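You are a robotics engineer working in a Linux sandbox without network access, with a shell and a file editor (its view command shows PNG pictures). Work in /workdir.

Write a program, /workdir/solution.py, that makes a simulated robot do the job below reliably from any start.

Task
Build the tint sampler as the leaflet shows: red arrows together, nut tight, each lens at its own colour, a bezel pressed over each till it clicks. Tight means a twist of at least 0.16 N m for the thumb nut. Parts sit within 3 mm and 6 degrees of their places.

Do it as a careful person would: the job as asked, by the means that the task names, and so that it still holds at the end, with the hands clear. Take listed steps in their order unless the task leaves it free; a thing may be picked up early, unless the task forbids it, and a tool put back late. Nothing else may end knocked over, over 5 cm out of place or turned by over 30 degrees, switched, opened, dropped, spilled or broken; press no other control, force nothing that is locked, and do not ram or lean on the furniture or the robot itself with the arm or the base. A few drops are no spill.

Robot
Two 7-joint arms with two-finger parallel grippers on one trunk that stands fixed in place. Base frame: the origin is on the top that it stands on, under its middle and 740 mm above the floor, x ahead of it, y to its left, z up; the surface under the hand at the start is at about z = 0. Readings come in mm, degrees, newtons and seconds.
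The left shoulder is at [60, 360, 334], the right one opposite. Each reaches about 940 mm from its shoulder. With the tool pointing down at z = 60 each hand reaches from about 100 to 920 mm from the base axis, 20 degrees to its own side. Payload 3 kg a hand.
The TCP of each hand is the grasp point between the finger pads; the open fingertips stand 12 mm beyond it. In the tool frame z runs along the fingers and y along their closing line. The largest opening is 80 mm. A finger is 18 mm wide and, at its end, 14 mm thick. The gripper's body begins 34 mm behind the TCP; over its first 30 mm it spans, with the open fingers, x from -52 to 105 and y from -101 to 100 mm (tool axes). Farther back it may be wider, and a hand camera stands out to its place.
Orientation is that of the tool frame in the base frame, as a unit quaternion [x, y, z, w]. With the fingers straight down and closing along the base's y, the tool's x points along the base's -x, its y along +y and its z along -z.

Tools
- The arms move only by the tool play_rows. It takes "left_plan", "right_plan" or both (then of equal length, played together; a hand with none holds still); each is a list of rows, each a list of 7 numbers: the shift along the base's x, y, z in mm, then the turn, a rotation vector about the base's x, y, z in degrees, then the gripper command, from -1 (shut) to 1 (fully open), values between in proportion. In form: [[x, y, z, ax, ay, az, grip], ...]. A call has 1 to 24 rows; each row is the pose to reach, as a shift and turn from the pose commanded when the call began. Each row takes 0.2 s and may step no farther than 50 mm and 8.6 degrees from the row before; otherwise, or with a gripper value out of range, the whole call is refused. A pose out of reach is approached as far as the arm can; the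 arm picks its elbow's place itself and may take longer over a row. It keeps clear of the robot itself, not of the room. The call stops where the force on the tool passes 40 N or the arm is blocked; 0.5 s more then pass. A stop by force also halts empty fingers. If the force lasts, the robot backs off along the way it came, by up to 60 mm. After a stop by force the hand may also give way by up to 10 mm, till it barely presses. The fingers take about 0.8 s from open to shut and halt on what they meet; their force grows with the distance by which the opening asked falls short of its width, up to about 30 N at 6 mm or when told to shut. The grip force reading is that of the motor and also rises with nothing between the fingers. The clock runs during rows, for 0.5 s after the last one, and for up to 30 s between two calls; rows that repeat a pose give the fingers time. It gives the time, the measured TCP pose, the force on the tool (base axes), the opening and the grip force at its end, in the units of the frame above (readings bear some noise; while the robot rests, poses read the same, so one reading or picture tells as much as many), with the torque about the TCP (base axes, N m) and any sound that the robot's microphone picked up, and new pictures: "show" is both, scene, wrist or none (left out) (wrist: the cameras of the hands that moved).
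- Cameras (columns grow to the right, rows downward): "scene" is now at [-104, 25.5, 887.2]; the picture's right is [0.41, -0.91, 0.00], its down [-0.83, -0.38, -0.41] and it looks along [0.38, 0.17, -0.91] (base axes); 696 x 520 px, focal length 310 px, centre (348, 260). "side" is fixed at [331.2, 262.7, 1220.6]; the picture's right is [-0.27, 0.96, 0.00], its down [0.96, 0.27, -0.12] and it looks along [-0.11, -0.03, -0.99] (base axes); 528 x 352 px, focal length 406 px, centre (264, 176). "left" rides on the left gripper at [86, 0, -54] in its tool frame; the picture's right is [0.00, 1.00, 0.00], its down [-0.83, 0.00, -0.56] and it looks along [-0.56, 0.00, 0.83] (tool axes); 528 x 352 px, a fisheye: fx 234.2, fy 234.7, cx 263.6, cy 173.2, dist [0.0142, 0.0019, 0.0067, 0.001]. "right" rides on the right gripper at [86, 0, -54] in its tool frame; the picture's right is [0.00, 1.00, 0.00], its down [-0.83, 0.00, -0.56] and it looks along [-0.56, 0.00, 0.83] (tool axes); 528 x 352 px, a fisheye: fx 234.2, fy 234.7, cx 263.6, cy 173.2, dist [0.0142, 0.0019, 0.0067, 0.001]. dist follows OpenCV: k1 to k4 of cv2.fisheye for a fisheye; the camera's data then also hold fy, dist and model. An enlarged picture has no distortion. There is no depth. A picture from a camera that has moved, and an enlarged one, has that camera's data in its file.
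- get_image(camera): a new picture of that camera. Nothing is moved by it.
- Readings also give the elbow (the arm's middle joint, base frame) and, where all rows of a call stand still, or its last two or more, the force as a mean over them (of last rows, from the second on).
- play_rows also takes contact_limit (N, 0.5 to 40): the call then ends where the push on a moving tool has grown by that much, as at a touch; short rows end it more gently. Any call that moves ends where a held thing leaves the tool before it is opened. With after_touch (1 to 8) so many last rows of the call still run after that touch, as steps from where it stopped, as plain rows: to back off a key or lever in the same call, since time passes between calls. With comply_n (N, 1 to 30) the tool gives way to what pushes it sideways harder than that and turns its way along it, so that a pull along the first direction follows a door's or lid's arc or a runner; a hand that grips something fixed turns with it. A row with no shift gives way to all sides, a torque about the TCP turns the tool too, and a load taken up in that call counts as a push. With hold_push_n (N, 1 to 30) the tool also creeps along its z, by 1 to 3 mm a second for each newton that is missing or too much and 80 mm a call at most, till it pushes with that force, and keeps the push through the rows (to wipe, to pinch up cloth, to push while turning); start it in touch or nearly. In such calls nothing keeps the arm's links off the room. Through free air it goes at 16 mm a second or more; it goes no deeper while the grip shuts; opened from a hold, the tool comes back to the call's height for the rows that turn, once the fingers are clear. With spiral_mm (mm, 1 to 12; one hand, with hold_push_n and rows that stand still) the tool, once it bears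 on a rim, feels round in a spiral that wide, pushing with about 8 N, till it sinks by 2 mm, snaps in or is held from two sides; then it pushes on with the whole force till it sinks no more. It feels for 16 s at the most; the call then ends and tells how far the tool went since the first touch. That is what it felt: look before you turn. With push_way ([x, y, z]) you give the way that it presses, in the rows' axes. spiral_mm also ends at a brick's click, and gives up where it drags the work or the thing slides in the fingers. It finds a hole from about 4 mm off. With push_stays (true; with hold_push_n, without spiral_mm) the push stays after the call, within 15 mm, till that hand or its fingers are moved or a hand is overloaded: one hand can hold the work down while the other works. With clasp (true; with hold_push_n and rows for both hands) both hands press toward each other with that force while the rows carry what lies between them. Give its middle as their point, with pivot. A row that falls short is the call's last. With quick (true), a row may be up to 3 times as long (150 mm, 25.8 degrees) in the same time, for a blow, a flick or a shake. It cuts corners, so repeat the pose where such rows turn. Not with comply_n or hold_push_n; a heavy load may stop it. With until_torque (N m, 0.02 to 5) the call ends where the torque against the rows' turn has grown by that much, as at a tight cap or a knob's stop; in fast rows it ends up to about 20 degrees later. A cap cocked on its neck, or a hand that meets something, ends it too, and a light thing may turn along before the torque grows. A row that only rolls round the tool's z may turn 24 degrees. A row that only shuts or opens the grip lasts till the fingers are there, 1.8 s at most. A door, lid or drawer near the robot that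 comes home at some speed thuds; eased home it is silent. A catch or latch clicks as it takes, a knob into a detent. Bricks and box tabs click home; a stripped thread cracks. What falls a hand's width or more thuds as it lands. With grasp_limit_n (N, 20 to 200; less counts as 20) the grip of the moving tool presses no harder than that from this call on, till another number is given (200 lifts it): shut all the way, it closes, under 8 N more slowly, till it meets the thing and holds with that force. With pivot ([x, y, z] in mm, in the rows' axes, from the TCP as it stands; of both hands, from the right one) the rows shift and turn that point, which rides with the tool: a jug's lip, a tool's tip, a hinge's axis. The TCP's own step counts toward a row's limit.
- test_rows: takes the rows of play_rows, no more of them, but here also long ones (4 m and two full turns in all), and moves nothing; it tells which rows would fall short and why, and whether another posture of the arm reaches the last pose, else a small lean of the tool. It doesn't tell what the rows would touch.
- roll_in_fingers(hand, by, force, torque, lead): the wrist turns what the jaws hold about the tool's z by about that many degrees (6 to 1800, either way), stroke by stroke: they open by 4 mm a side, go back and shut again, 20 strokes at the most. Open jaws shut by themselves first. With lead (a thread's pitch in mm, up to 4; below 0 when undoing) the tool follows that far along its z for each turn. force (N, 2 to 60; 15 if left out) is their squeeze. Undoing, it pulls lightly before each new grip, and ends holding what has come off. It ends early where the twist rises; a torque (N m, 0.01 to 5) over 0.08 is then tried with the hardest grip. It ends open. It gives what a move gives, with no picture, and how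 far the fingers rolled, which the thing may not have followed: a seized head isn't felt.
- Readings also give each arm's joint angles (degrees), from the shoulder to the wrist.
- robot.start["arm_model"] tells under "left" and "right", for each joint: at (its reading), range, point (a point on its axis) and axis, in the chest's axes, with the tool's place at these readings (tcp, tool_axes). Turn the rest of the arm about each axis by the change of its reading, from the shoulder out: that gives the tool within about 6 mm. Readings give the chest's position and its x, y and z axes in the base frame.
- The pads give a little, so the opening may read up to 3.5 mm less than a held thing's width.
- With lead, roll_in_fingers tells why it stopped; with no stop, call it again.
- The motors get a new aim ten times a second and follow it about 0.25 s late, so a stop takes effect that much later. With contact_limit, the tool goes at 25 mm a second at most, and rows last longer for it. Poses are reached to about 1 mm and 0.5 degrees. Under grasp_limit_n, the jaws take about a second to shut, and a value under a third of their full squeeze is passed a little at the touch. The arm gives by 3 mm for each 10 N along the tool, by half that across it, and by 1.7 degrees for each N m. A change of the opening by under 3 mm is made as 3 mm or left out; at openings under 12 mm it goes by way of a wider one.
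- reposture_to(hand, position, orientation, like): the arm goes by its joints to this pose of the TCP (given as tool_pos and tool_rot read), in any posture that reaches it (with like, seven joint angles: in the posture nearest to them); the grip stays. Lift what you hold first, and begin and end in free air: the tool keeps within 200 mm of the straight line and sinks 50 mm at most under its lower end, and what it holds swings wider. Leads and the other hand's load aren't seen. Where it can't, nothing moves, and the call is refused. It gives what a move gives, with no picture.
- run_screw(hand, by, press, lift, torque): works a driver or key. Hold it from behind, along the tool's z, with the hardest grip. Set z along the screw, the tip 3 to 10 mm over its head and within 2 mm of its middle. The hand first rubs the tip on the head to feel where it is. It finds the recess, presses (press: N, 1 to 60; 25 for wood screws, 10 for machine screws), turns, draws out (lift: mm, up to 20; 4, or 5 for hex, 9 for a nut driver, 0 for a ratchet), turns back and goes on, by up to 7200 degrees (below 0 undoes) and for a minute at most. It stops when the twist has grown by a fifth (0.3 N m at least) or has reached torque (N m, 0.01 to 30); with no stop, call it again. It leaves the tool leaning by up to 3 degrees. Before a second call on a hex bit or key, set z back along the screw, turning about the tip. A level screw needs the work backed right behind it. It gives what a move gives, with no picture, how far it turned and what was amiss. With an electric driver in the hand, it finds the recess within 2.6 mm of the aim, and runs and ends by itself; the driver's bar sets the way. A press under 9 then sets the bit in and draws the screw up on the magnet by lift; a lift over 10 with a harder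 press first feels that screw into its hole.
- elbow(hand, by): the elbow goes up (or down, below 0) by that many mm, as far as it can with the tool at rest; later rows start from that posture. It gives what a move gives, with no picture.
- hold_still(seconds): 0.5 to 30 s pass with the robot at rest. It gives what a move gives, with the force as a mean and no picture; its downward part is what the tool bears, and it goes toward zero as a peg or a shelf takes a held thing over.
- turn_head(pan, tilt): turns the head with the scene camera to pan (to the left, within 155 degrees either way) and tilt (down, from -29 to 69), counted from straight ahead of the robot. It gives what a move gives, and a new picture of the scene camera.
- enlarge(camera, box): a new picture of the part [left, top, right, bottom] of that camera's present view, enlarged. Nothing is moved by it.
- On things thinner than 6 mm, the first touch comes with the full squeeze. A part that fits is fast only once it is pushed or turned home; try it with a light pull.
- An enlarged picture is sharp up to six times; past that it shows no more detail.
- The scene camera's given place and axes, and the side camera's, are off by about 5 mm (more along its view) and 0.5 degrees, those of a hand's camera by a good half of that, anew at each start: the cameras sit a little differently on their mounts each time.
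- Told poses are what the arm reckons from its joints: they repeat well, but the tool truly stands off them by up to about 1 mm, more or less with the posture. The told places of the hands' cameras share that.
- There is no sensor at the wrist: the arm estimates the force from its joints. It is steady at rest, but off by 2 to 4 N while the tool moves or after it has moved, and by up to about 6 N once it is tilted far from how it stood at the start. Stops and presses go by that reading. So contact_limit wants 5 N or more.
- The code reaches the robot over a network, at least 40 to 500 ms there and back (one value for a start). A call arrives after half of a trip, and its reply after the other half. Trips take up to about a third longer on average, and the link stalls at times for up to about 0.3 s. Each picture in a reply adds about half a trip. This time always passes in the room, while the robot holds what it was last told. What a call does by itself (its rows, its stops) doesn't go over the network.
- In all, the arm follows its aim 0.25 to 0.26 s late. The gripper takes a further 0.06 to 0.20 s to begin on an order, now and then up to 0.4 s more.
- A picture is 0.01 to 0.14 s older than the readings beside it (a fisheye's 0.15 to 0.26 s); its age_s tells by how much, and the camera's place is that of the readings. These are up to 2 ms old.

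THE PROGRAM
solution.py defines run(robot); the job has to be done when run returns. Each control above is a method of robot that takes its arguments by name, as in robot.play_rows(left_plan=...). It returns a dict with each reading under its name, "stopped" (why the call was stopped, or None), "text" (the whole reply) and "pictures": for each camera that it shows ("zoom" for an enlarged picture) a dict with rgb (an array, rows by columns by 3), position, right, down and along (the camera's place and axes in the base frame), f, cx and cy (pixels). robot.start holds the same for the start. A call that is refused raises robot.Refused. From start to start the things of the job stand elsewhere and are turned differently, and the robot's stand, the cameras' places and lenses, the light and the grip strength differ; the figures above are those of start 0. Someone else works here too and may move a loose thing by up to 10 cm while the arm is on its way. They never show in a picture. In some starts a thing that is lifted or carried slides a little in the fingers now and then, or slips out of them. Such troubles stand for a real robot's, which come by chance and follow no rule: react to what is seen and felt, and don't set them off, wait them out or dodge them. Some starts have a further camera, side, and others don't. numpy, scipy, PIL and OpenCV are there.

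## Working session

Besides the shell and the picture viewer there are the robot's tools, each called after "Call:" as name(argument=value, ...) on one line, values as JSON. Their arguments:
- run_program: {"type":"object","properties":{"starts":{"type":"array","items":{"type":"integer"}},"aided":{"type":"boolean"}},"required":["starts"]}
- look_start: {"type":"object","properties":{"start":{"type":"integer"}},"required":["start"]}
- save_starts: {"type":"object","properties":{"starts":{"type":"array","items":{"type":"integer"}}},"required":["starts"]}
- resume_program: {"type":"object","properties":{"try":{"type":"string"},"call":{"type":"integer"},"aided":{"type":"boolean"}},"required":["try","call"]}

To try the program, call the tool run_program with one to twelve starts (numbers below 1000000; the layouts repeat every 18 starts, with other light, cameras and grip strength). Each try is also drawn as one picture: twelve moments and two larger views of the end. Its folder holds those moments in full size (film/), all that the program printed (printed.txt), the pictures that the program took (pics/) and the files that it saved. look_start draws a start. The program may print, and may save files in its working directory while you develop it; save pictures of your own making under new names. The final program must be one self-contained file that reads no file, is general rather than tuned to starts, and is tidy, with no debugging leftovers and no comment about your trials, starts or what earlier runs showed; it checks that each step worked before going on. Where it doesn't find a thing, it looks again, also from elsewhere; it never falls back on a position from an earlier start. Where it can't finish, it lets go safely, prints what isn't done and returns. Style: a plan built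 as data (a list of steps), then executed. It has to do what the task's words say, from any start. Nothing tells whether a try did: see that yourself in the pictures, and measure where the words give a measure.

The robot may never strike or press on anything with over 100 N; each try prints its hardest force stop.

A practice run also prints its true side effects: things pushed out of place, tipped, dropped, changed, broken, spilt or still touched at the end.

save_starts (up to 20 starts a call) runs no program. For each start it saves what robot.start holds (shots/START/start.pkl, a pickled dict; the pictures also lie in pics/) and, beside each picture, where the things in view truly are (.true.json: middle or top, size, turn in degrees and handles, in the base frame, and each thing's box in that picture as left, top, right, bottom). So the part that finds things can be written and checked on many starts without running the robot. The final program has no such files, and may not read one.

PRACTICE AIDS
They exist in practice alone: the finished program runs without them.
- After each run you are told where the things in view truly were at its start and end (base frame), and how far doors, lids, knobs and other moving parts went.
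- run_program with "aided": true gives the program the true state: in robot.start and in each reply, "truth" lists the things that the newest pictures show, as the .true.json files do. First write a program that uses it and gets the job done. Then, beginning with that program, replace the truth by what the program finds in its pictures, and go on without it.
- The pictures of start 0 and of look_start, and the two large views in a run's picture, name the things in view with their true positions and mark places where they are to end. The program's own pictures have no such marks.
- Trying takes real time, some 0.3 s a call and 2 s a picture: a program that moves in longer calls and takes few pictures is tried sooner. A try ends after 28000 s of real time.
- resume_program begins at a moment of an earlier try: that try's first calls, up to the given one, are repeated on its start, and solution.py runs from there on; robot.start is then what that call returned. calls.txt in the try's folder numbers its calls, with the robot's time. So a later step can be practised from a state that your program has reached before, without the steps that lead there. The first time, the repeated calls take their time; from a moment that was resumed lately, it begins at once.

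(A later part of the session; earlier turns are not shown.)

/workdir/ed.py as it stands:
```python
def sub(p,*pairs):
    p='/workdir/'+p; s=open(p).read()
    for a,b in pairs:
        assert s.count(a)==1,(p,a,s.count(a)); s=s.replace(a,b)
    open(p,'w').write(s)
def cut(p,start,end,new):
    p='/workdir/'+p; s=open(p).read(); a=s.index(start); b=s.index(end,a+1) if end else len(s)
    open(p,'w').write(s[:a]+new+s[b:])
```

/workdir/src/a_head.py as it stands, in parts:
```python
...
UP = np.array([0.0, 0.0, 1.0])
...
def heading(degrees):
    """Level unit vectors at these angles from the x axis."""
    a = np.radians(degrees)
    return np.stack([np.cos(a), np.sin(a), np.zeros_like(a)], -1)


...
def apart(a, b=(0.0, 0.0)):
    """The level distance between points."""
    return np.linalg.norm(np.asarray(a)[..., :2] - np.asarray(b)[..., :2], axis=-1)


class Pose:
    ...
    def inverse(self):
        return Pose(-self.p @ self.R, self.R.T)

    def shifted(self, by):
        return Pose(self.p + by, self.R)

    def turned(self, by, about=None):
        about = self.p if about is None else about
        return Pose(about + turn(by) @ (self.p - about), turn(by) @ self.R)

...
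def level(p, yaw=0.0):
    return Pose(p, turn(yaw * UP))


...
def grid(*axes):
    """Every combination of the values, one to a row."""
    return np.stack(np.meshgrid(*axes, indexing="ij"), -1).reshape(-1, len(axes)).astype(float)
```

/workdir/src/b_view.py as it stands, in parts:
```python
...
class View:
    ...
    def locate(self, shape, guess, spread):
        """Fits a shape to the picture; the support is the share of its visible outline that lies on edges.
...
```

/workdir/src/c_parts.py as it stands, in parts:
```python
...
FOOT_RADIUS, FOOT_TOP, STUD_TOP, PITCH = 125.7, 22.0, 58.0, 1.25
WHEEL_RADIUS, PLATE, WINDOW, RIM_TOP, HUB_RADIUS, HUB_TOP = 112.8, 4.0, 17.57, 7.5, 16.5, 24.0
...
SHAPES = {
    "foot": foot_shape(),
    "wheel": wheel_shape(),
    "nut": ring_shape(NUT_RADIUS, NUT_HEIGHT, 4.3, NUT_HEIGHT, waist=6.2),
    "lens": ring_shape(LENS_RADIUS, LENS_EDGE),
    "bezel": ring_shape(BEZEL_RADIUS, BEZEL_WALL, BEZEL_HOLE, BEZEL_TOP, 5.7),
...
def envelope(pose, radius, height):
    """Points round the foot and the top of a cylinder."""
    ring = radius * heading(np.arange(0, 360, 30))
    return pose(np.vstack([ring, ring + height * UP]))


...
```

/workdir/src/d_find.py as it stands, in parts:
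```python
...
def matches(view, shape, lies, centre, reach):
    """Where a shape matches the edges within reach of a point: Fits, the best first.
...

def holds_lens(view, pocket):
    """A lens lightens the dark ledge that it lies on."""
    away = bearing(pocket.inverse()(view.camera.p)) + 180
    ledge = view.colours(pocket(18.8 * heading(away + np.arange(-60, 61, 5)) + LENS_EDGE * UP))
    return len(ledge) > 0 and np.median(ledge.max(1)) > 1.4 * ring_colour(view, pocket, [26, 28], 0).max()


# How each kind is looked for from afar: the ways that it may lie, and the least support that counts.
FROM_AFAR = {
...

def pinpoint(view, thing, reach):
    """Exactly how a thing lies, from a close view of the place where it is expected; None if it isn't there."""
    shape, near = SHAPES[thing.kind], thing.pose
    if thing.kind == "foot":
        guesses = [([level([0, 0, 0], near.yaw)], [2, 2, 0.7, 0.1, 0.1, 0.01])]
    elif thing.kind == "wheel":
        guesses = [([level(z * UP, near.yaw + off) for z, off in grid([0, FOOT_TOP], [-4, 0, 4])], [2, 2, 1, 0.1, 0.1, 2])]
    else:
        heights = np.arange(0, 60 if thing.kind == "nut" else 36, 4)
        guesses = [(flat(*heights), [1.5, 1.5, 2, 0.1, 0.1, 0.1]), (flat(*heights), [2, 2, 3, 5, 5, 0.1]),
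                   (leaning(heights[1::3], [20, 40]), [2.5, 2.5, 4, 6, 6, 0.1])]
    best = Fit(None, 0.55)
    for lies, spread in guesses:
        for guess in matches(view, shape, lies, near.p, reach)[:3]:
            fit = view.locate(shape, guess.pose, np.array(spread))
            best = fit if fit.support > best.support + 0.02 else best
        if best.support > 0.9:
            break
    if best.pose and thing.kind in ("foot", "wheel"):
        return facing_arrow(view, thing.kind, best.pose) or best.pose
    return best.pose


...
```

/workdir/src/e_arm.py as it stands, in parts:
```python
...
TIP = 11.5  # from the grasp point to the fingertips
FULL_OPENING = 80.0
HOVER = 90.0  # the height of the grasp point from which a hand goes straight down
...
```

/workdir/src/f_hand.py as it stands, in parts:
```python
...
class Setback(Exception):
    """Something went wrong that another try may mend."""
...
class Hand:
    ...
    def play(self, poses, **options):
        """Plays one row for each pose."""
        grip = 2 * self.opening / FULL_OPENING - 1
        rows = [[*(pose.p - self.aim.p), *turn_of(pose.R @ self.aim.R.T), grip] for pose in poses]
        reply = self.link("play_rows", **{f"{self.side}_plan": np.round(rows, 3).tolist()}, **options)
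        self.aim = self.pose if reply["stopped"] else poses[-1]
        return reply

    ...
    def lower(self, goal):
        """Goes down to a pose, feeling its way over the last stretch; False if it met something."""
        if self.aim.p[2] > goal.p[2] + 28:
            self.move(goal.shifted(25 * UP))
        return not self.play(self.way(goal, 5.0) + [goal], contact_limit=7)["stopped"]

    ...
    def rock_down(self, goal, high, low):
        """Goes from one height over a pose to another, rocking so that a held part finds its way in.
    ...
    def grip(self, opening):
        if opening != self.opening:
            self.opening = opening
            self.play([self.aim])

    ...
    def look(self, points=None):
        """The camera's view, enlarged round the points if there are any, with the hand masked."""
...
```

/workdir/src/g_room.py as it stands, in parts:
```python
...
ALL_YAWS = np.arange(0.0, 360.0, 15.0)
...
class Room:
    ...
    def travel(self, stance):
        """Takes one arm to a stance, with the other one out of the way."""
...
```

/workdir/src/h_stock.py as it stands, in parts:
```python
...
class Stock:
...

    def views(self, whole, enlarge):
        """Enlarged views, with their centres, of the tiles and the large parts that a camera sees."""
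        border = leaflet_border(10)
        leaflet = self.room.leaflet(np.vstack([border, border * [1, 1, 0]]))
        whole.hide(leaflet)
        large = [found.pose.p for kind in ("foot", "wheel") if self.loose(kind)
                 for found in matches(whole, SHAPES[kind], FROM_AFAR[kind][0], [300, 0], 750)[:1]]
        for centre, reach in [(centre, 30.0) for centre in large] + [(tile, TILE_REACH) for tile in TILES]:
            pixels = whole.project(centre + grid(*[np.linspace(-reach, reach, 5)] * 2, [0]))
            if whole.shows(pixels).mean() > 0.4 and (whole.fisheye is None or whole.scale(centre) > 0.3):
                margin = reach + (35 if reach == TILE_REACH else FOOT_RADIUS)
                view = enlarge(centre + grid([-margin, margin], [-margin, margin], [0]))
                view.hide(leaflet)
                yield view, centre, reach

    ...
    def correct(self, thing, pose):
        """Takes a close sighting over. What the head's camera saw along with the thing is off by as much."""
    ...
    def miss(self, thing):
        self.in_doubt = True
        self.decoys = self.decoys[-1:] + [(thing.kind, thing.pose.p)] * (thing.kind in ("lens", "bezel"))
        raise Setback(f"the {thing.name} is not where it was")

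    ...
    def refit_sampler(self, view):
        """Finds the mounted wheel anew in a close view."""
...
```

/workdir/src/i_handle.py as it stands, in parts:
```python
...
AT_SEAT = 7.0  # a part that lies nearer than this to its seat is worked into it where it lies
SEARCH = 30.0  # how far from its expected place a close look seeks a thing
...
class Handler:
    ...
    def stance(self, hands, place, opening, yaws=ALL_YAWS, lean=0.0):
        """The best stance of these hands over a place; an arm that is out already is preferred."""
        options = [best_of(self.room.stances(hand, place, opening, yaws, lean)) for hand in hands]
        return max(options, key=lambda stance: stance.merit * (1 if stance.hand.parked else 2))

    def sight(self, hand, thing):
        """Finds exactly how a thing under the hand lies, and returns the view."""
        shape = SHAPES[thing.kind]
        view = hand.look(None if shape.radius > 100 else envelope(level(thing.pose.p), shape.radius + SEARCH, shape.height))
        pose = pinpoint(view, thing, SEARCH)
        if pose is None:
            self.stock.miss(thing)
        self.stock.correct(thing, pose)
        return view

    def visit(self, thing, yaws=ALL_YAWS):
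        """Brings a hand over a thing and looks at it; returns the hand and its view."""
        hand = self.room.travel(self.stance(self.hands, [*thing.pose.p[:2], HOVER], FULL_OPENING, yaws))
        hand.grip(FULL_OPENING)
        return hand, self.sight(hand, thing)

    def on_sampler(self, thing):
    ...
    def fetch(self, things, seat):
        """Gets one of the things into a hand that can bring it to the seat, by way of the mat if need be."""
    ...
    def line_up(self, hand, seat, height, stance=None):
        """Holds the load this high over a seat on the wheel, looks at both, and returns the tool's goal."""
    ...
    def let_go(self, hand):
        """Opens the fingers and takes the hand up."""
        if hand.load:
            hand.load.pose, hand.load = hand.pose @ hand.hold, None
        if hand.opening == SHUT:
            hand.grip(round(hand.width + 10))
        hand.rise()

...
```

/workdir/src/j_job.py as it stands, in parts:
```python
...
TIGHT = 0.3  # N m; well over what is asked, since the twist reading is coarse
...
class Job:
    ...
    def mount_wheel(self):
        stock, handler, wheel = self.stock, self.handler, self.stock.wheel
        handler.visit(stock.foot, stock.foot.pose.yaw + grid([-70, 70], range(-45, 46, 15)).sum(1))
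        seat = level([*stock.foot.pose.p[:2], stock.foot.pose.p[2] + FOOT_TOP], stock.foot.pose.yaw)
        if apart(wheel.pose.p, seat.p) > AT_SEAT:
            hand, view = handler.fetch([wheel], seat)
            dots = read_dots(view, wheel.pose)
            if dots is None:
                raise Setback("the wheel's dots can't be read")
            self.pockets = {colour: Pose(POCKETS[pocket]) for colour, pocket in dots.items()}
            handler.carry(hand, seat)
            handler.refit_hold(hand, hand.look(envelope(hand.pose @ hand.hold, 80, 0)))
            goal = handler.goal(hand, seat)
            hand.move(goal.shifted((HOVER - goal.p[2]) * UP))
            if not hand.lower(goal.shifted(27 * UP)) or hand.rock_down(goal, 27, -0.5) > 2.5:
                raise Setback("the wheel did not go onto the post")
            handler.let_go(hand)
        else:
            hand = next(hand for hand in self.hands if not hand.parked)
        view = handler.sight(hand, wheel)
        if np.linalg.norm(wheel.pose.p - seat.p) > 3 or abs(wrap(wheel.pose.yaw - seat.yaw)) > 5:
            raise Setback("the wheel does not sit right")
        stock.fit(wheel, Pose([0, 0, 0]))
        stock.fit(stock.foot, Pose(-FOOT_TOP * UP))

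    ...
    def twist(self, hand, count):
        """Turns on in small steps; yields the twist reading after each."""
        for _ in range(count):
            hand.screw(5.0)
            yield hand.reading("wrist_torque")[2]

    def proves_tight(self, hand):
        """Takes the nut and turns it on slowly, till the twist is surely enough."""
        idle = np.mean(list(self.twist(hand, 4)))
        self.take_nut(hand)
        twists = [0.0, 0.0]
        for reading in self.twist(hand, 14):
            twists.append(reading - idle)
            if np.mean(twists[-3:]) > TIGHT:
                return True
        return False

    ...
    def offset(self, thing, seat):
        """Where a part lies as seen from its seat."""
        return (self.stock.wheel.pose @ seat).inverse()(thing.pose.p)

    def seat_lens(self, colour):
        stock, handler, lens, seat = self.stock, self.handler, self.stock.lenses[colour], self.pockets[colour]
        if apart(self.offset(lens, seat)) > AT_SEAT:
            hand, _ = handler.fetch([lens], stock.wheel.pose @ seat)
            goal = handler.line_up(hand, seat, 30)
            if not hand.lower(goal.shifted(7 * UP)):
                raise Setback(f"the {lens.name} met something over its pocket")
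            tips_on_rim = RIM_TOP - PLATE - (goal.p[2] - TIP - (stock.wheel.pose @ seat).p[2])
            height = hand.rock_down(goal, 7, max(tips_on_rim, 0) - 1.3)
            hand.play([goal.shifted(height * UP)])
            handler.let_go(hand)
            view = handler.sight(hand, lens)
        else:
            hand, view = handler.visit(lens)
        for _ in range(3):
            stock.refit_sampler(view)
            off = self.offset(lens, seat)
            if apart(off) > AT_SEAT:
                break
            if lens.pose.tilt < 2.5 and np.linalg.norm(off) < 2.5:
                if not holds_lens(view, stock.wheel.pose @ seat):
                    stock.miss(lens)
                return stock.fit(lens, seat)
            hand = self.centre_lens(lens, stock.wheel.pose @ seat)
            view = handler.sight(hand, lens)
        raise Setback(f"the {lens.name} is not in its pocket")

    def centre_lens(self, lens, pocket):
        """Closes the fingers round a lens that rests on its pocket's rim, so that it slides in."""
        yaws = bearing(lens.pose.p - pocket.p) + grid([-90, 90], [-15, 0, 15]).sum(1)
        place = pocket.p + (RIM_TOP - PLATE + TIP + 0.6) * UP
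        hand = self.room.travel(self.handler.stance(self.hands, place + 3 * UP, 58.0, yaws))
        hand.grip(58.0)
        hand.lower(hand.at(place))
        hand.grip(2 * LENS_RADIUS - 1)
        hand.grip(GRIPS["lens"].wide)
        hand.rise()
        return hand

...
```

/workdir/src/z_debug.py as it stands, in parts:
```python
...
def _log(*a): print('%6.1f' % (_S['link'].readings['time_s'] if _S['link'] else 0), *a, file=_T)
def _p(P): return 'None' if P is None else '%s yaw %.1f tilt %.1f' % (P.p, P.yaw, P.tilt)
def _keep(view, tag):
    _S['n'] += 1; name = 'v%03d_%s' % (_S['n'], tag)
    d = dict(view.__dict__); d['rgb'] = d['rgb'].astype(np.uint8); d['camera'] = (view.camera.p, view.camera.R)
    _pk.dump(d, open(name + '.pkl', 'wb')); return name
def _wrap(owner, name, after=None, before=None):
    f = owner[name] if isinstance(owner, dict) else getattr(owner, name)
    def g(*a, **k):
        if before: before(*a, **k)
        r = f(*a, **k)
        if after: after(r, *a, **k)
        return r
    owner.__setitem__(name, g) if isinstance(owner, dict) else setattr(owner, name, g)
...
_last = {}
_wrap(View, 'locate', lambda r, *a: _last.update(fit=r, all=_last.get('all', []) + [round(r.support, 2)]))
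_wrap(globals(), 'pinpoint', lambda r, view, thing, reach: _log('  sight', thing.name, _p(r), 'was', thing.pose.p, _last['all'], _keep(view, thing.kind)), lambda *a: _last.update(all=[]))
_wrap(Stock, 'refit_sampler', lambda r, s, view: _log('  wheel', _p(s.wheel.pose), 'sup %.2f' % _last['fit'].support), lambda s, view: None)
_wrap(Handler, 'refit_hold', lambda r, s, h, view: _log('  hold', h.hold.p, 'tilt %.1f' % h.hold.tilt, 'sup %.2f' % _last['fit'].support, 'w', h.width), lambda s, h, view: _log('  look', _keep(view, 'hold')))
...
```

```bash
cd /workdir; cat src/g_room.py; cat t17.py xcommon.py xres.py build.py ed.py
```

```text
# ---------------------------------------------------------------- keeping clear

ALL_YAWS = np.arange(0.0, 360.0, 15.0)
SWINGS = [-150, -135, -120, -45, -30, 0, 30, 45, 120, 135, 150]
LEAN = 20.0  # so far the tool leans to reach a part that lies close to a pedestal
# The head's mast and an arm's pedestal as posts: x, y, radius, top.
MAST = [(0, 0, 55, 105), (38, 0, 34, 105), (-10, 0, 32, 300), (-50, 0, 50, 900)]
PEDESTAL = np.array([(-18, 0, 95, 60), (-10, 0, 82, 140), (-80, 0, 85, 140), (0, 0, 62, 334)])
# The gripper, its camera and the wrist as balls in the tool frame: x, y, z, radius.
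GRIPPER = np.vstack([grid([-22, 22], [-89, -45, 0, 45, 89], [-46, -85], [13]), grid([0], [0], [-135, -200, -255], [48]),
                     [[-36, 0, -56, 17], [36, 0, -56, 22], [62, 0, -56, 20], [86, 0, -58, 24]]])
FINGER = np.vstack([grid([-5, 5], [4, 10], [7.5], [4.5]), [[0, 8, -6, 11], [0, 17, -24, 14]]])

Stance = namedtuple("Stance", "merit posture hand")


def best_of(options):
    return max(options, key=lambda option: option[0])


def tool_balls(opening, load=None, hold=None):
    """Balls round the hand and what it holds, in the tool frame."""
    finger = FINGER + [0, opening / 2, 0, 0]
    balls = [GRIPPER, finger, finger * [1, -1, 1, 1]]
    if load:
        rim = (SHAPES[load].radius - 5) * heading(np.arange(0, 360, 15 if load == "wheel" else 60)) + 5 * UP
        balls.append(np.column_stack([hold(rim), np.full(len(rim), 5.0)]))
    return np.vstack(balls)


def arm_balls(chain, postures, tool):
    """Balls round an arm, as centres and radii: one set for the upper arm and one for all beyond the elbow."""
    points, directions, place, axes = chain.forward(postures)
    shoulder, upper_end, elbow, wrist = (points[:, joint] for joint in (0, 2, 3, 4))
    upper = [shoulder + share * (upper_end - shoulder) for share in (0.3, 0.55, 0.8)]
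    upper += [joint + side * 62 * directions[:, k] for joint, k in ((shoulder, 1), (elbow, 3)) for side in (-1, 1)]
    fore = [wrist - back * directions[:, 4] for back in (0, 80, 160, 240)]
    fore += [wrist + side * 45 * directions[:, 5] for side in (-1, 1)]
    hand = tool[:, :3] @ axes.transpose(0, 2, 1) + place[:, None]
    return (np.stack(upper, 1), np.full(len(upper), 60.0)), \
        (np.concatenate([np.stack(fore, 1), hand], 1), np.concatenate([np.full(len(fore), 50.0), tool[:, 3]]))


def gap(these, those):
    """The least distance between two sets of balls, for each posture."""
    return (np.linalg.norm(these[0][:, :, None] - those[0][:, None], axis=-1) - these[1][:, None] - those[1]).min((1, 2))


class Room:
    """What stands on the table, and postures and routes that keep the arms clear of it."""

    def __init__(self, hands):
        self.hands, self.things, self.leaflet = hands, [], None
        self.fixtures = MAST + [post + [*hand.chain.shoulder[:2], 0, 0] for hand in hands for post in PEDESTAL]
        self.failures = []  # the postures at both ends of each move that an arm did not make
        self.snags = []  # places where a finger met something unseen
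        self.whim, self.chance = 0.0, np.random.default_rng(0)  # a whim varies the choice of stances

    def posts(self):
        """Upright cylinders round all that is in the way: x, y, radius, top."""
        held = [hand.load for hand in self.hands]
        table = (0, 0, 5000, 0 if self.leaflet else LEAFLET_HEIGHT)
        standing = [post for thing in self.things if thing.pose and thing not in held for post in thing.posts]
        return np.array([table, *self.fixtures, *self.snags, *standing], float)

    def clearance(self, hand, postures, tool, posts):
        """How far the arm keeps from everything, for each posture."""
        upper, outer = arm_balls(hand.chain, postures, tool)
        centres, radii = outer
        aside = apart(centres[:, :, None], posts) - posts[:, 2]
        above = centres[:, :, None, 2] - posts[:, 3]
        distance = np.where((aside > 0) & (above > 0), np.hypot(aside, above), np.maximum(aside, above)).min(2)
        if self.leaflet:
            x, y, z = np.moveaxis(self.leaflet.inverse()(centres), -1, 0)
            face = (z * LEAFLET_DEPTH - x * LEAFLET_HEIGHT) / np.hypot(LEAFLET_DEPTH, LEAFLET_HEIGHT)
            outside = np.max([face, -x, np.abs(y) - LEAFLET_WIDTH / 2, z - LEAFLET_HEIGHT], 0)
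            distance = np.minimum(distance, outside - 8)
        other = next(other for other in self.hands if other is not hand)
        bodies = [[part[..., :5, :] if part.ndim > 1 else part[:5] for part in upper],
                  arm_balls(other.chain, other.posture[None], GRIPPER)[0]]
        return np.min([(distance - radii).min(1), *(gap(outer, body) for body in bodies)], 0)

    def failed(self, hand, goals, start=None):
        """How often an arm has failed to get to postures like these, or to get there from one like the start."""
        def like(these, that):
            return np.abs(these - that)[..., :6].max(-1) < 10

        return sum(like(goals, b) * (start is None or like(start, a)) for who, a, b in self.failures if who is hand)

    def merits(self, hand, place, opening, yaws, lean=0.0):
        """For each yaw and each way to hold the arm, the posture over a place and its merit for going down there.

        The merit grows with the slack of the joints and with the clearance, and is negative where there is none.
        """
        posts, tool = self.posts(), tool_balls(opening)
        posts = posts[(apart(posts, place) > posts[:, 2]) & (apart(posts, place) < posts[:, 2] + 330)]
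        yaw, swing, flip = grid(yaws, SWINGS, [1, -1]).T
        high, low = (hand.chain.solve([*place[:2], z], yaw, swing, flip, lean) for z in (HOVER, place[2]))
        slack = np.minimum(hand.chain.slack(high), hand.chain.slack(low))
        merit, fit = np.full(len(yaw), -100.0), slack > 3.5
        if fit.any():
            clear = np.minimum(*(self.clearance(hand, postures[fit], tool, posts) for postures in (high, low)))
            ease = np.minimum(slack[fit], 15) + 0.3 * np.minimum(clear, 30) + np.minimum(clear, 8)
            ease += self.whim * self.chance.random(fit.sum()) - 0.3 * np.abs(swing[fit]) ** 0.5 - 2.0 * (flip[fit] < 0)
            merit[fit] = np.where(clear > 1, np.maximum(ease, 0.1) * 0.2 ** self.failed(hand, high[fit]), clear - 2)
        merit -= 3e-4 * np.nan_to_num(np.abs(high - hand.posture).max(1)) * merit.clip(0)
        return merit.reshape(len(yaws), -1), high.reshape(len(yaws), -1, 7)

    def stances(self, hand, place, opening, yaws=ALL_YAWS, lean=0.0):
        """The best stance over a place for each yaw."""
        merits, postures = self.merits(hand, place, opening, yaws, lean)
        return [Stance(merits[k, best], postures[k, best], hand) for k, best in enumerate(merits.argmax(1))]

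    def swivel(self, hand, place, opening):
        """The stance over a place from which the hand can turn clockwise for long, and that angle."""
        merits, postures = self.merits(hand, place, opening, ALL_YAWS)
        ahead = np.minimum.accumulate([np.roll(merits, k, 0) for k in range(len(ALL_YAWS) - 1)])
        scores = ahead * np.linspace(0, 1, len(ahead))[:, None, None]
        steps, *start = np.unravel_index(scores.argmax(), scores.shape)
        return Stance(scores.max(), postures[tuple(start)], hand), ALL_YAWS[steps]

    def route(self, hand, goal, margin):
        """Postures up to the goal, between which the arm can go straight by its joints; None if there are none."""
        chain, start, posts = hand.chain, hand.posture, self.posts()
        tool = tool_balls(hand.width, hand.load and hand.load.kind, hand.hold)
        at_ends = self.clearance(hand, np.array([start, goal]), tool, posts)

        def free(a, b):
            shares = np.linspace(0, 1, 4 + int(np.abs(b - a).max() / 4))[:, None]
            postures = a + shares * (b - a)
            places = chain.forward(postures)[2]
            strays = np.linalg.norm(places - places[0] - shares * (places[-1] - places[0]), axis=1).max()
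            if strays > 160 or places[:, 2].min() < min(places[0, 2], places[-1, 2]) - 35 or self.failed(hand, b, a):
                return False
            from_ends = np.abs(postures[:, None] - [start, goal]).max(2)
            needed = np.minimum((at_ends - 4 + 0.02 * margin * from_ends).min(1), margin)
            return (self.clearance(hand, postures, tool, posts) > needed).all()

        def length(*postures):
            return np.linalg.norm(np.diff(postures, axis=0), axis=1).sum()

        if free(start, goal):
            return [goal]
        ends = chain.forward(np.array([start, goal]))[2] - chain.shoulder
        share, reach, height, swing = grid(np.linspace(0, 1, 5), [260, 340, 420, 560], [130, 200, 320], SWINGS).T
        places = reach[:, None] * heading(np.interp(share, [0, 1], bearing(ends))) + chain.shoulder * [1, 1, 0]
        vias = chain.solve(places + height[:, None] * UP, 0.0, swing)
        vias[:, 6] = np.interp(share, [0, 1], [start[6], goal[6]])
        vias = vias[(chain.slack(vias) > 3.5) & (self.failed(hand, vias) == 0)]
        vias = sorted(vias[self.clearance(hand, vias, tool, posts) > margin], key=lambda via: length(start, via, goal))
        firsts, lasts = [], []
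        for via in vias:
            first, last = free(start, via), free(via, goal)
            if first and last:
                return [via, goal]
            firsts += [via] * int(first)
            lasts += [via] * int(last)
        pairs = sorted(((a, b) for a in firsts[:40] for b in lasts[:40]), key=lambda pair: length(start, *pair, goal))
        return next(([a, b, goal] for a, b in pairs if free(a, b)), None)

    def go(self, hand, goal):
        """Takes an arm to a posture. A move that fails is kept in mind, and avoided from then on."""
        if np.abs(goal - hand.posture).max() < 0.5:
            return
        route = self.route(hand, goal, 25.0) or self.route(hand, goal, 10.0)
        for posture in route or [goal]:
            self.failures.append((hand, hand.posture, posture))
            if not route:
                raise Setback(f"there is no clear route for the {hand.side} arm")
            hand.take_posture(posture)
            self.failures.pop()

    def park(self, hand):
        """Puts an arm away at its own side."""
        if not hand.parked:
            self.go(hand, hand.chain.solve(hand.berth, 0.0)[0])

    def travel(self, stance):
        """Takes one arm to a stance, with the other one out of the way."""
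        if stance.merit <= 0:
            raise Setback(f"the {stance.hand.side} hand has no room there")
        self.park(next(other for other in self.hands if other is not stance.hand))
        self.go(stance.hand, stance.posture)
        stance.hand.lean = LEAN * (stance.hand.pose.tilt > LEAN / 2)
        return stance.hand


exec(open('xcommon.py').read())
import re,time
W0=level([339.7,180.1,22.9],179.9); names='grey brown orange yellow green blue purple pink'.split()
sh=SHAPES['lens']
def test(v,pocket):
    t=time.time(); a=v.locate(sh,pocket.shifted(.4*UP),np.array([.35,.35,.4,.2,.2,.01]))
    B=[v.locate(sh,pocket.shifted(3.6*heading(d)+2.1*UP).turned(8.5*heading(d-90)),np.array([1,1,.3,2,2,.01])) for d in range(0,360,45)]
    b=max(B,key=lambda f:f.support)
    away = bearing(pocket.inverse()(v.camera.p)) + 180
    ledge = v.colours(pocket(18.8 * heading(away + np.arange(-60, 61, 5)) + LENS_EDGE * UP)); ledge=np.median(ledge,0); plate=ring_colour(v,pocket,[26,28],0)
    return '%.2f | %.2f %s t%.1f | chroma %.3f bright %.2f'%(a.support,b.support,pocket.inverse()(b.pose.p).round(1),b.pose.tilt,np.linalg.norm(unit(ledge)-unit(plate)),ledge.max()/plate.max())
done=['yellow','orange']
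for l in open('runs/034_start38/trace.txt'):
    m=re.search(r'VIEW (\w+) (\d) v(\d+)\S+ \[.*?\] \[\[(.*)\]\]',l)
    if m:
        done.append(m[1]); v=V('034',int(m[3])); W=v.locate(wheel_shape((),True),W0,np.array([3,3,.8,.1,.1,1.5])); Wp=level(W.pose.p,W.pose.yaw)
        if m[1] in('brown','grey','green') or m[2]=='0': print(m[1][:4],m[3],'T' if m[4].endswith('31.0') else 's',test(v,Wp@Pose(POCKETS[names.index(m[1])])))
        for k,n in enumerate(names):
            p=Wp@Pose(POCKETS[k])
            if n not in done and v.shows(v.project(p(sh.outline.points))).mean()>.55: print('    empty',test(v,p))
import sys; sys.path.insert(0,'/workdir')
from dev import *
def snap(name,view,*outs,**k):
    cv2.imwrite(name+'.png',show(view,*outs,**k)); keep(name,view)
def keep(name,view):
    d=dict(view.__dict__); d['rgb']=d['rgb'].astype(np.uint8); pickle.dump(d,open(name+'.pkl','wb'))
def lv(f):
    v=View.__new__(View); v.__dict__=pickle.load(open(f,'rb')); v.rgb=v.rgb.astype(np.float32); return v
def pf(tag,f): print(tag,f.pose.p,'yaw %.2f'%f.pose.yaw,'tilt',f.pose.R[:2,2]*57.3,'sup %.2f'%f.support)
def st(h,tag,r=None):
    r=r or {}; extra={k:v for k,v in r.items() if not k.startswith(('left','right','chest','head','stopped','stops so')) and k not in('text','pictures','time_s','truth') and v is not None}
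    print(tag,'t',h.link.readings['time_s'],'at',h.pose.p,'e',h.pose.p-h.aim.p,'F',h.reading('wrist_force'),'Tz',h.reading('wrist_torque')[2],'w',h.width,extra or '',(r.get('stopped') or '')[:75])
def resumed(robot,start):
    s=pickle.load(open(f'/workdir/shots/{start%18}/start.pkl','rb'))
    class R:
        def __getattr__(self,n): return getattr(robot,n)
    r=R(); r.start=s; link=Link(r); L=Hand(link,'left'); R_=Hand(link,'right')
    link('hold_still',seconds=.5)
    for h in(L,R_): h.aim=h.pose; h.opening=h.width if h.reading('grip_force')<10 else 0
    return link,L,R_
def go(h,p,yaw,swing=0):
    q=h.chain.solve(np.array(p,float),yaw,swing)[0]; t=h.link.readings['time_s']; q0=h.posture
    try: h.take_posture(q); print('go',p,yaw,swing,'dt %.1f'%(h.link.readings['time_s']-t),'q',h.posture.round(),'err',np.abs(h.posture-q).max().round(1),(h.pose.p-p).round(1))
    except Setback as e: print('FAIL',p,yaw,swing,q,e)
def lv(f):
    v=View.__new__(View); v.__dict__=pickle.load(open(f,'rb')); v.rgb=v.rgb.astype(np.float32)
    if isinstance(v.camera,tuple): v.camera=Pose(*v.camera)
    return v
def V(run,n): return lv(glob.glob(f'/workdir/runs/{run}*/v{n:03d}_*.pkl')[0])
def sheet(ims,cols=3,size=520,out='/workdir/v/a.png'): mont(ims,out,cols,size)
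def resumed_job(robot, start, wheel=None):
    import pickle
    s=pickle.load(open(f'/workdir/shots/{start%18}/start.pkl','rb'))
    class R:
        def __getattr__(self,n): return getattr(robot,n)
    r=R(); r.start=s; job=Job(r); job.link('hold_still',seconds=.5)
    for h in job.hands: h.aim=h.pose; h.opening=round(h.width); h.lens=robot.get_image(camera=h.side)['pictures'][h.side]
    job.room.leaflet=find_leaflet(View(s['pictures']['scene'],told_camera(s['pictures']['scene']))).pose
    st=job.stock
    if wheel is not None:
        st.wheel.pose=wheel; st.foot.pose=wheel.shifted(-22*UP); st.nut.pose=wheel.shifted(24*UP)
        st.fit(st.wheel,Pose([0,0,0])); st.fit(st.foot,Pose(-FOOT_TOP*UP)); st.fit(st.nut,Pose(24*UP))
        job.pockets={c:Pose(POCKETS[k]) for k,c in enumerate('grey brown orange yellow green blue purple pink'.split())}
    for h in job.hands: job.room.park(h)
    for h in job.hands: h.grip(80.); h.calibrate()
    return job
import glob,sys
files=sorted(glob.glob('/workdir/src/[a-y]_*.py'))
text=''.join(open(f).read().rstrip('\n')+'\n\n\n' for f in files).rstrip('\n')+'\n'
if 'final' not in sys.argv: text+=open('/workdir/src/z_debug.py').read()
for extra in sys.argv[1:]:
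    if extra.endswith('.py'): text+=open(extra).read()
open('/workdir/solution.py','w').write(text); compile(text,'solution.py','exec'); print(len(text.splitlines()),'lines')
def sub(p,*pairs):
    p='/workdir/'+p; s=open(p).read()
    for a,b in pairs:
        assert s.count(a)==1,(p,a,s.count(a)); s=s.replace(a,b)
    open(p,'w').write(s)
def cut(p,start,end,new):
    p='/workdir/'+p; s=open(p).read(); a=s.index(start); b=s.index(end,a+1) if end else len(s)
    open(p,'w').write(s[:a]+new+s[b:])
```

```bash
cd /workdir; cat > /tmp/e.py <<'EOF'
import sys; sys.path.insert(0,'/workdir')
from ed import *
cut('src/d_find.py','def holds_lens','# How each kind is looked for','''def lens_at_pocket(view, pocket):
    """How a lens lies at a pocket, flat in it or with one side on the rim; None if neither suits the view."""
    shape = SHAPES["lens"]
    seated = view.locate(shape, pocket.shifted(0.4 * UP), np.array([0.35, 0.35, 0.4, 0.2, 0.2, 0.01]))
    perches = [pocket.shifted(3.6 * heading(way) + 2.1 * UP).turned(8.5 * heading(way - 90)) for way in range(0, 360, 45)]
    perched = max((view.locate(shape, perch, np.array([1, 1, 0.3, 2, 2, 0.01])) for perch in perches),
                  key=lambda fit: fit.support)
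    best = perched if perched.support > seated.support + 0.045 and perched.pose.tilt > 4 else seated
    return best.pose if best.support > 0.62 else None


''')
sub('src/d_find.py',
('''def pinpoint(view, thing, reach):
    """Exactly how a thing lies, from a close view of the place where it is expected; None if it isn't there."""
''','''def pinpoint(view, thing, reach, floor):
    """Exactly how a thing lies, from a close view of the place where it is expected; None if it isn't there.

    floor gives the height of the surface at a place; nothing lies under it.
    """
'''),
('''        for guess in matches(view, shape, lies, near.p, reach)[:3]:
            fit = view.locate(shape, guess.pose, np.array(spread))
            best = fit if fit.support > best.support + 0.02 else best
''','''        found = matches(view, shape, lies, near.p, reach)
        for guess in [guess for guess in found if guess.pose.p[2] > floor(guess.pose.p) - 5][:3]:
            fit = view.locate(shape, guess.pose, np.array(spread))
            if fit.support > best.support + 0.02 and fit.pose.p[2] > floor(fit.pose.p) - 4:
                best = fit
'''))
sub('src/h_stock.py',
('''    def views(self, whole, enlarge):''','''    def floor(self, place):
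        """The height of the surface that a small part would lie on at a place."""
        on_wheel = self.wheel.seat is not None and apart(place, self.wheel.pose.p) < WHEEL_RADIUS
        return (FOOT_TOP + PLATE) * on_wheel

    def views(self, whole, enlarge):'''))
sub('src/i_handle.py',
('''    def sight(self, hand, thing):
        """Finds exactly how a thing under the hand lies, and returns the view."""
        shape = SHAPES[thing.kind]
        view = hand.look(None if shape.radius > 100 else envelope(level(thing.pose.p), shape.radius + SEARCH, shape.height))
        pose = pinpoint(view, thing, SEARCH)
        if pose is None:
            self.stock.miss(thing)
        self.stock.correct(thing, pose)
        return view

    def visit(self, thing, yaws=ALL_YAWS):
        """Brings a hand over a thing and looks at it; returns the hand and its view."""
        hand = self.room.travel(self.stance(self.hands, [*thing.pose.p[:2], HOVER], FULL_OPENING, yaws))
        hand.grip(FULL_OPENING)
        return hand, self.sight(hand, thing)
''','''    def look_at(self, hand, thing):
        shape = SHAPES[thing.kind]
        return hand.look(None if shape.radius > 100 else envelope(level(thing.pose.p), shape.radius + SEARCH, shape.height))

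    def sight(self, hand, thing):
        """Finds exactly how a thing under the hand lies, and returns the view."""
        view = self.look_at(hand, thing)
        pose = pinpoint(view, thing, SEARCH, self.stock.floor)
        if pose is None:
            self.stock.miss(thing)
        self.stock.correct(thing, pose)
        return view

    def visit(self, thing, yaws=ALL_YAWS):
        """Brings an open hand over a thing, and returns the hand."""
        hand = self.room.travel(self.stance(self.hands, [*thing.pose.p[:2], HOVER], FULL_OPENING, yaws))
        hand.grip(FULL_OPENING)
        return hand
'''))
sub('src/j_job.py',
('''        handler.visit(stock.foot, stock.foot.pose.yaw + grid([-70, 70], range(-45, 46, 15)).sum(1))
''','''        hand = handler.visit(stock.foot, stock.foot.pose.yaw + grid([-70, 70], range(-45, 46, 15)).sum(1))
        handler.sight(hand, stock.foot)
'''),
('''        else:
            hand = next(hand for hand in self.hands if not hand.parked)
        view = handler.sight(hand, wheel)
''','''        handler.sight(hand, wheel)
'''),
('''        twists = [0.0, 0.0]
        for reading in self.twist(hand, 14):
            twists.append(reading - idle)
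            if np.mean(twists[-3:]) > TIGHT:
''','''        twists = []
        for reading in self.twist(hand, 14):
            twists.append(reading - idle)
            if len(twists) > 4 and np.mean(twists[-4:]) > TIGHT:
'''),
('''            handler.let_go(hand)
            view = handler.sight(hand, bezel)
        else:
            hand, view = handler.visit(bezel)
''','''            handler.let_go(hand)
        else:
            hand = handler.visit(bezel)
        handler.sight(hand, bezel)
'''))
cut('src/j_job.py','    def seat_lens','    def centre_lens','''    def seat_lens(self, colour):
        stock, handler, lens, seat = self.stock, self.handler, self.stock.lenses[colour], self.pockets[colour]
        if apart(self.offset(lens, seat)) > AT_SEAT:
            hand, _ = handler.fetch([lens], stock.wheel.pose @ seat)
            goal = handler.line_up(hand, seat, 30)
            if not hand.lower(goal.shifted(7 * UP)):
                raise Setback(f"the {lens.name} met something over its pocket")
            tips_on_rim = RIM_TOP - PLATE - (goal.p[2] - TIP - (stock.wheel.pose @ seat).p[2])
            height = hand.rock_down(goal, 7, max(tips_on_rim, 0) - 1.3)
            hand.play([goal.shifted(height * UP)])
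            handler.let_go(hand)
        else:
            hand = handler.visit(lens)
        for _ in range(4):
            view = handler.look_at(hand, lens)
            stock.refit_sampler(view)
            pose = lens_at_pocket(view, stock.wheel.pose @ seat)
            if pose and pose.tilt < 4:
                return stock.fit(lens, seat)
            if pose:
                lens.pose = pose
            else:
                handler.sight(hand, lens)
            if apart(self.offset(lens, seat)) > AT_SEAT:
                break
            hand = self.centre_lens(lens, stock.wheel.pose @ seat)
        raise Setback(f"the {lens.name} is not in its pocket")

''')
sub('src/z_debug.py',("lambda r, view, thing, reach: _log('  sight'","lambda r, view, thing, *a: _log('  sight'"),
("_wrap(Stock, 'refit_sampler'","""_wrap(globals(), 'lens_at_pocket', lambda r, view, pocket: _log('  pocket', r and _p(pocket.inverse() @ r), _last['all'][0], max(_last['all'][1:]), _keep(view, 'pocket')), lambda *a: _last.update(all=[]))
_wrap(Stock, 'refit_sampler'"""))
EOF
python /tmp/e.py && python build.py && grep -n "def let_go" -A8 src/i_handle.py
```

```text
1683 lines
165:    def let_go(self, hand):
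166-        """Opens the fingers and takes the hand up."""
167-        if hand.load:
168-            hand.load.pose, hand.load = hand.pose @ hand.hold, None
169-        if hand.opening == SHUT:
170-            hand.grip(round(hand.width + 10))
171-        hand.rise()
172-
173-    def lay_down(self, hand):
```

Call:
run_program(starts=[56])

```text
start 56: the program ran to its end; ended at 845 s after 531 calls; force stops 0; side effects: none; picture: runs/035_start56/film.png
truly, at the start (base frame, mm): sampler foot middle [340.0, 180.0, 29.0], turned -90.0 degrees; lens wheel middle [403.0, 507.0, 12.0], turned 179.0 degrees; tinted lens disc middle [300.0, -85.0, 23.0], turned -90.0 degrees; tinted lens disc middle [227.0, -151.0, 23.0], turned -88.0 degrees; tinted lens disc middle [301.0, -226.0, 23.0], turned -88.0 degrees; tinted lens disc middle [238.0, -11.0, 23.0], turned -113.0 degrees; tinted lens disc middle [227.0, -228.0, 23.0], turned -94.0 degrees; tinted lens disc middle [296.0, -158.0, 23.0], turned -81.0 degrees; tinted lens disc middle [230.0, -85.0, 23.0], turned -99.0 degrees; tinted lens disc middle [300.0, -15.0, 23.0], turned -90.0 degrees; thumb nut middle [455.0, 336.0, 8.0], turned -85.0 degrees; bezel ring middle [399.0, 6.0, 5.0], turned -5.0 degrees; bezel ring middle [129.0, 68.0, 5.0], turned -114.0 degrees; bezel ring middle [401.0, -324.0, 5.0], turned 94.0 degrees; bezel ring middle [399.0, -107.0, 5.0], turned 165.0 degrees; bezel ring middle [490.0, -15.0, 5.0], turned 155.0 degrees
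truly, at the end (base frame, mm): sampler foot middle [339.0, 180.0, 29.0], turned -90.0 degrees; lens wheel middle [339.0, 180.0, 34.0], turned -90.0 degrees; tinted lens disc middle [265.0, 149.0, 29.0], turned 120.0 degrees; tinted lens disc middle [309.0, 106.0, 29.0], turned -103.0 degrees; tinted lens disc middle [370.0, 106.0, 29.0], turned 32.0 degrees; tinted lens disc middle [413.0, 149.0, 29.0], turned 53.0 degrees; tinted lens disc middle [413.0, 211.0, 29.0], turned -3.0 degrees; tinted lens disc middle [369.0, 254.0, 29.0], turned -5.0 degrees; tinted lens disc middle [308.0, 253.0, 29.0], turned 111.0 degrees; tinted lens disc middle [265.0, 210.0, 29.0], turned -120.0 degrees; thumb nut middle [339.0, 180.0, 54.0], turned 8.0 degrees; bezel ring middle [308.0, 254.0, 31.0], turned 90.0 degrees; bezel ring middle [369.0, 254.0, 31.0], turned -177.0 degrees; bezel ring middle [413.0, 211.0, 31.0], turned 123.0 degrees; bezel ring middle [413.0, 149.0, 31.0], turned -120.0 degrees; bezel ring middle [370.0, 106.0, 31.0], turned -176.0 degrees
press a bezel over the blue lens: the bezel does not go over the rim
The tint sampler is built.
```

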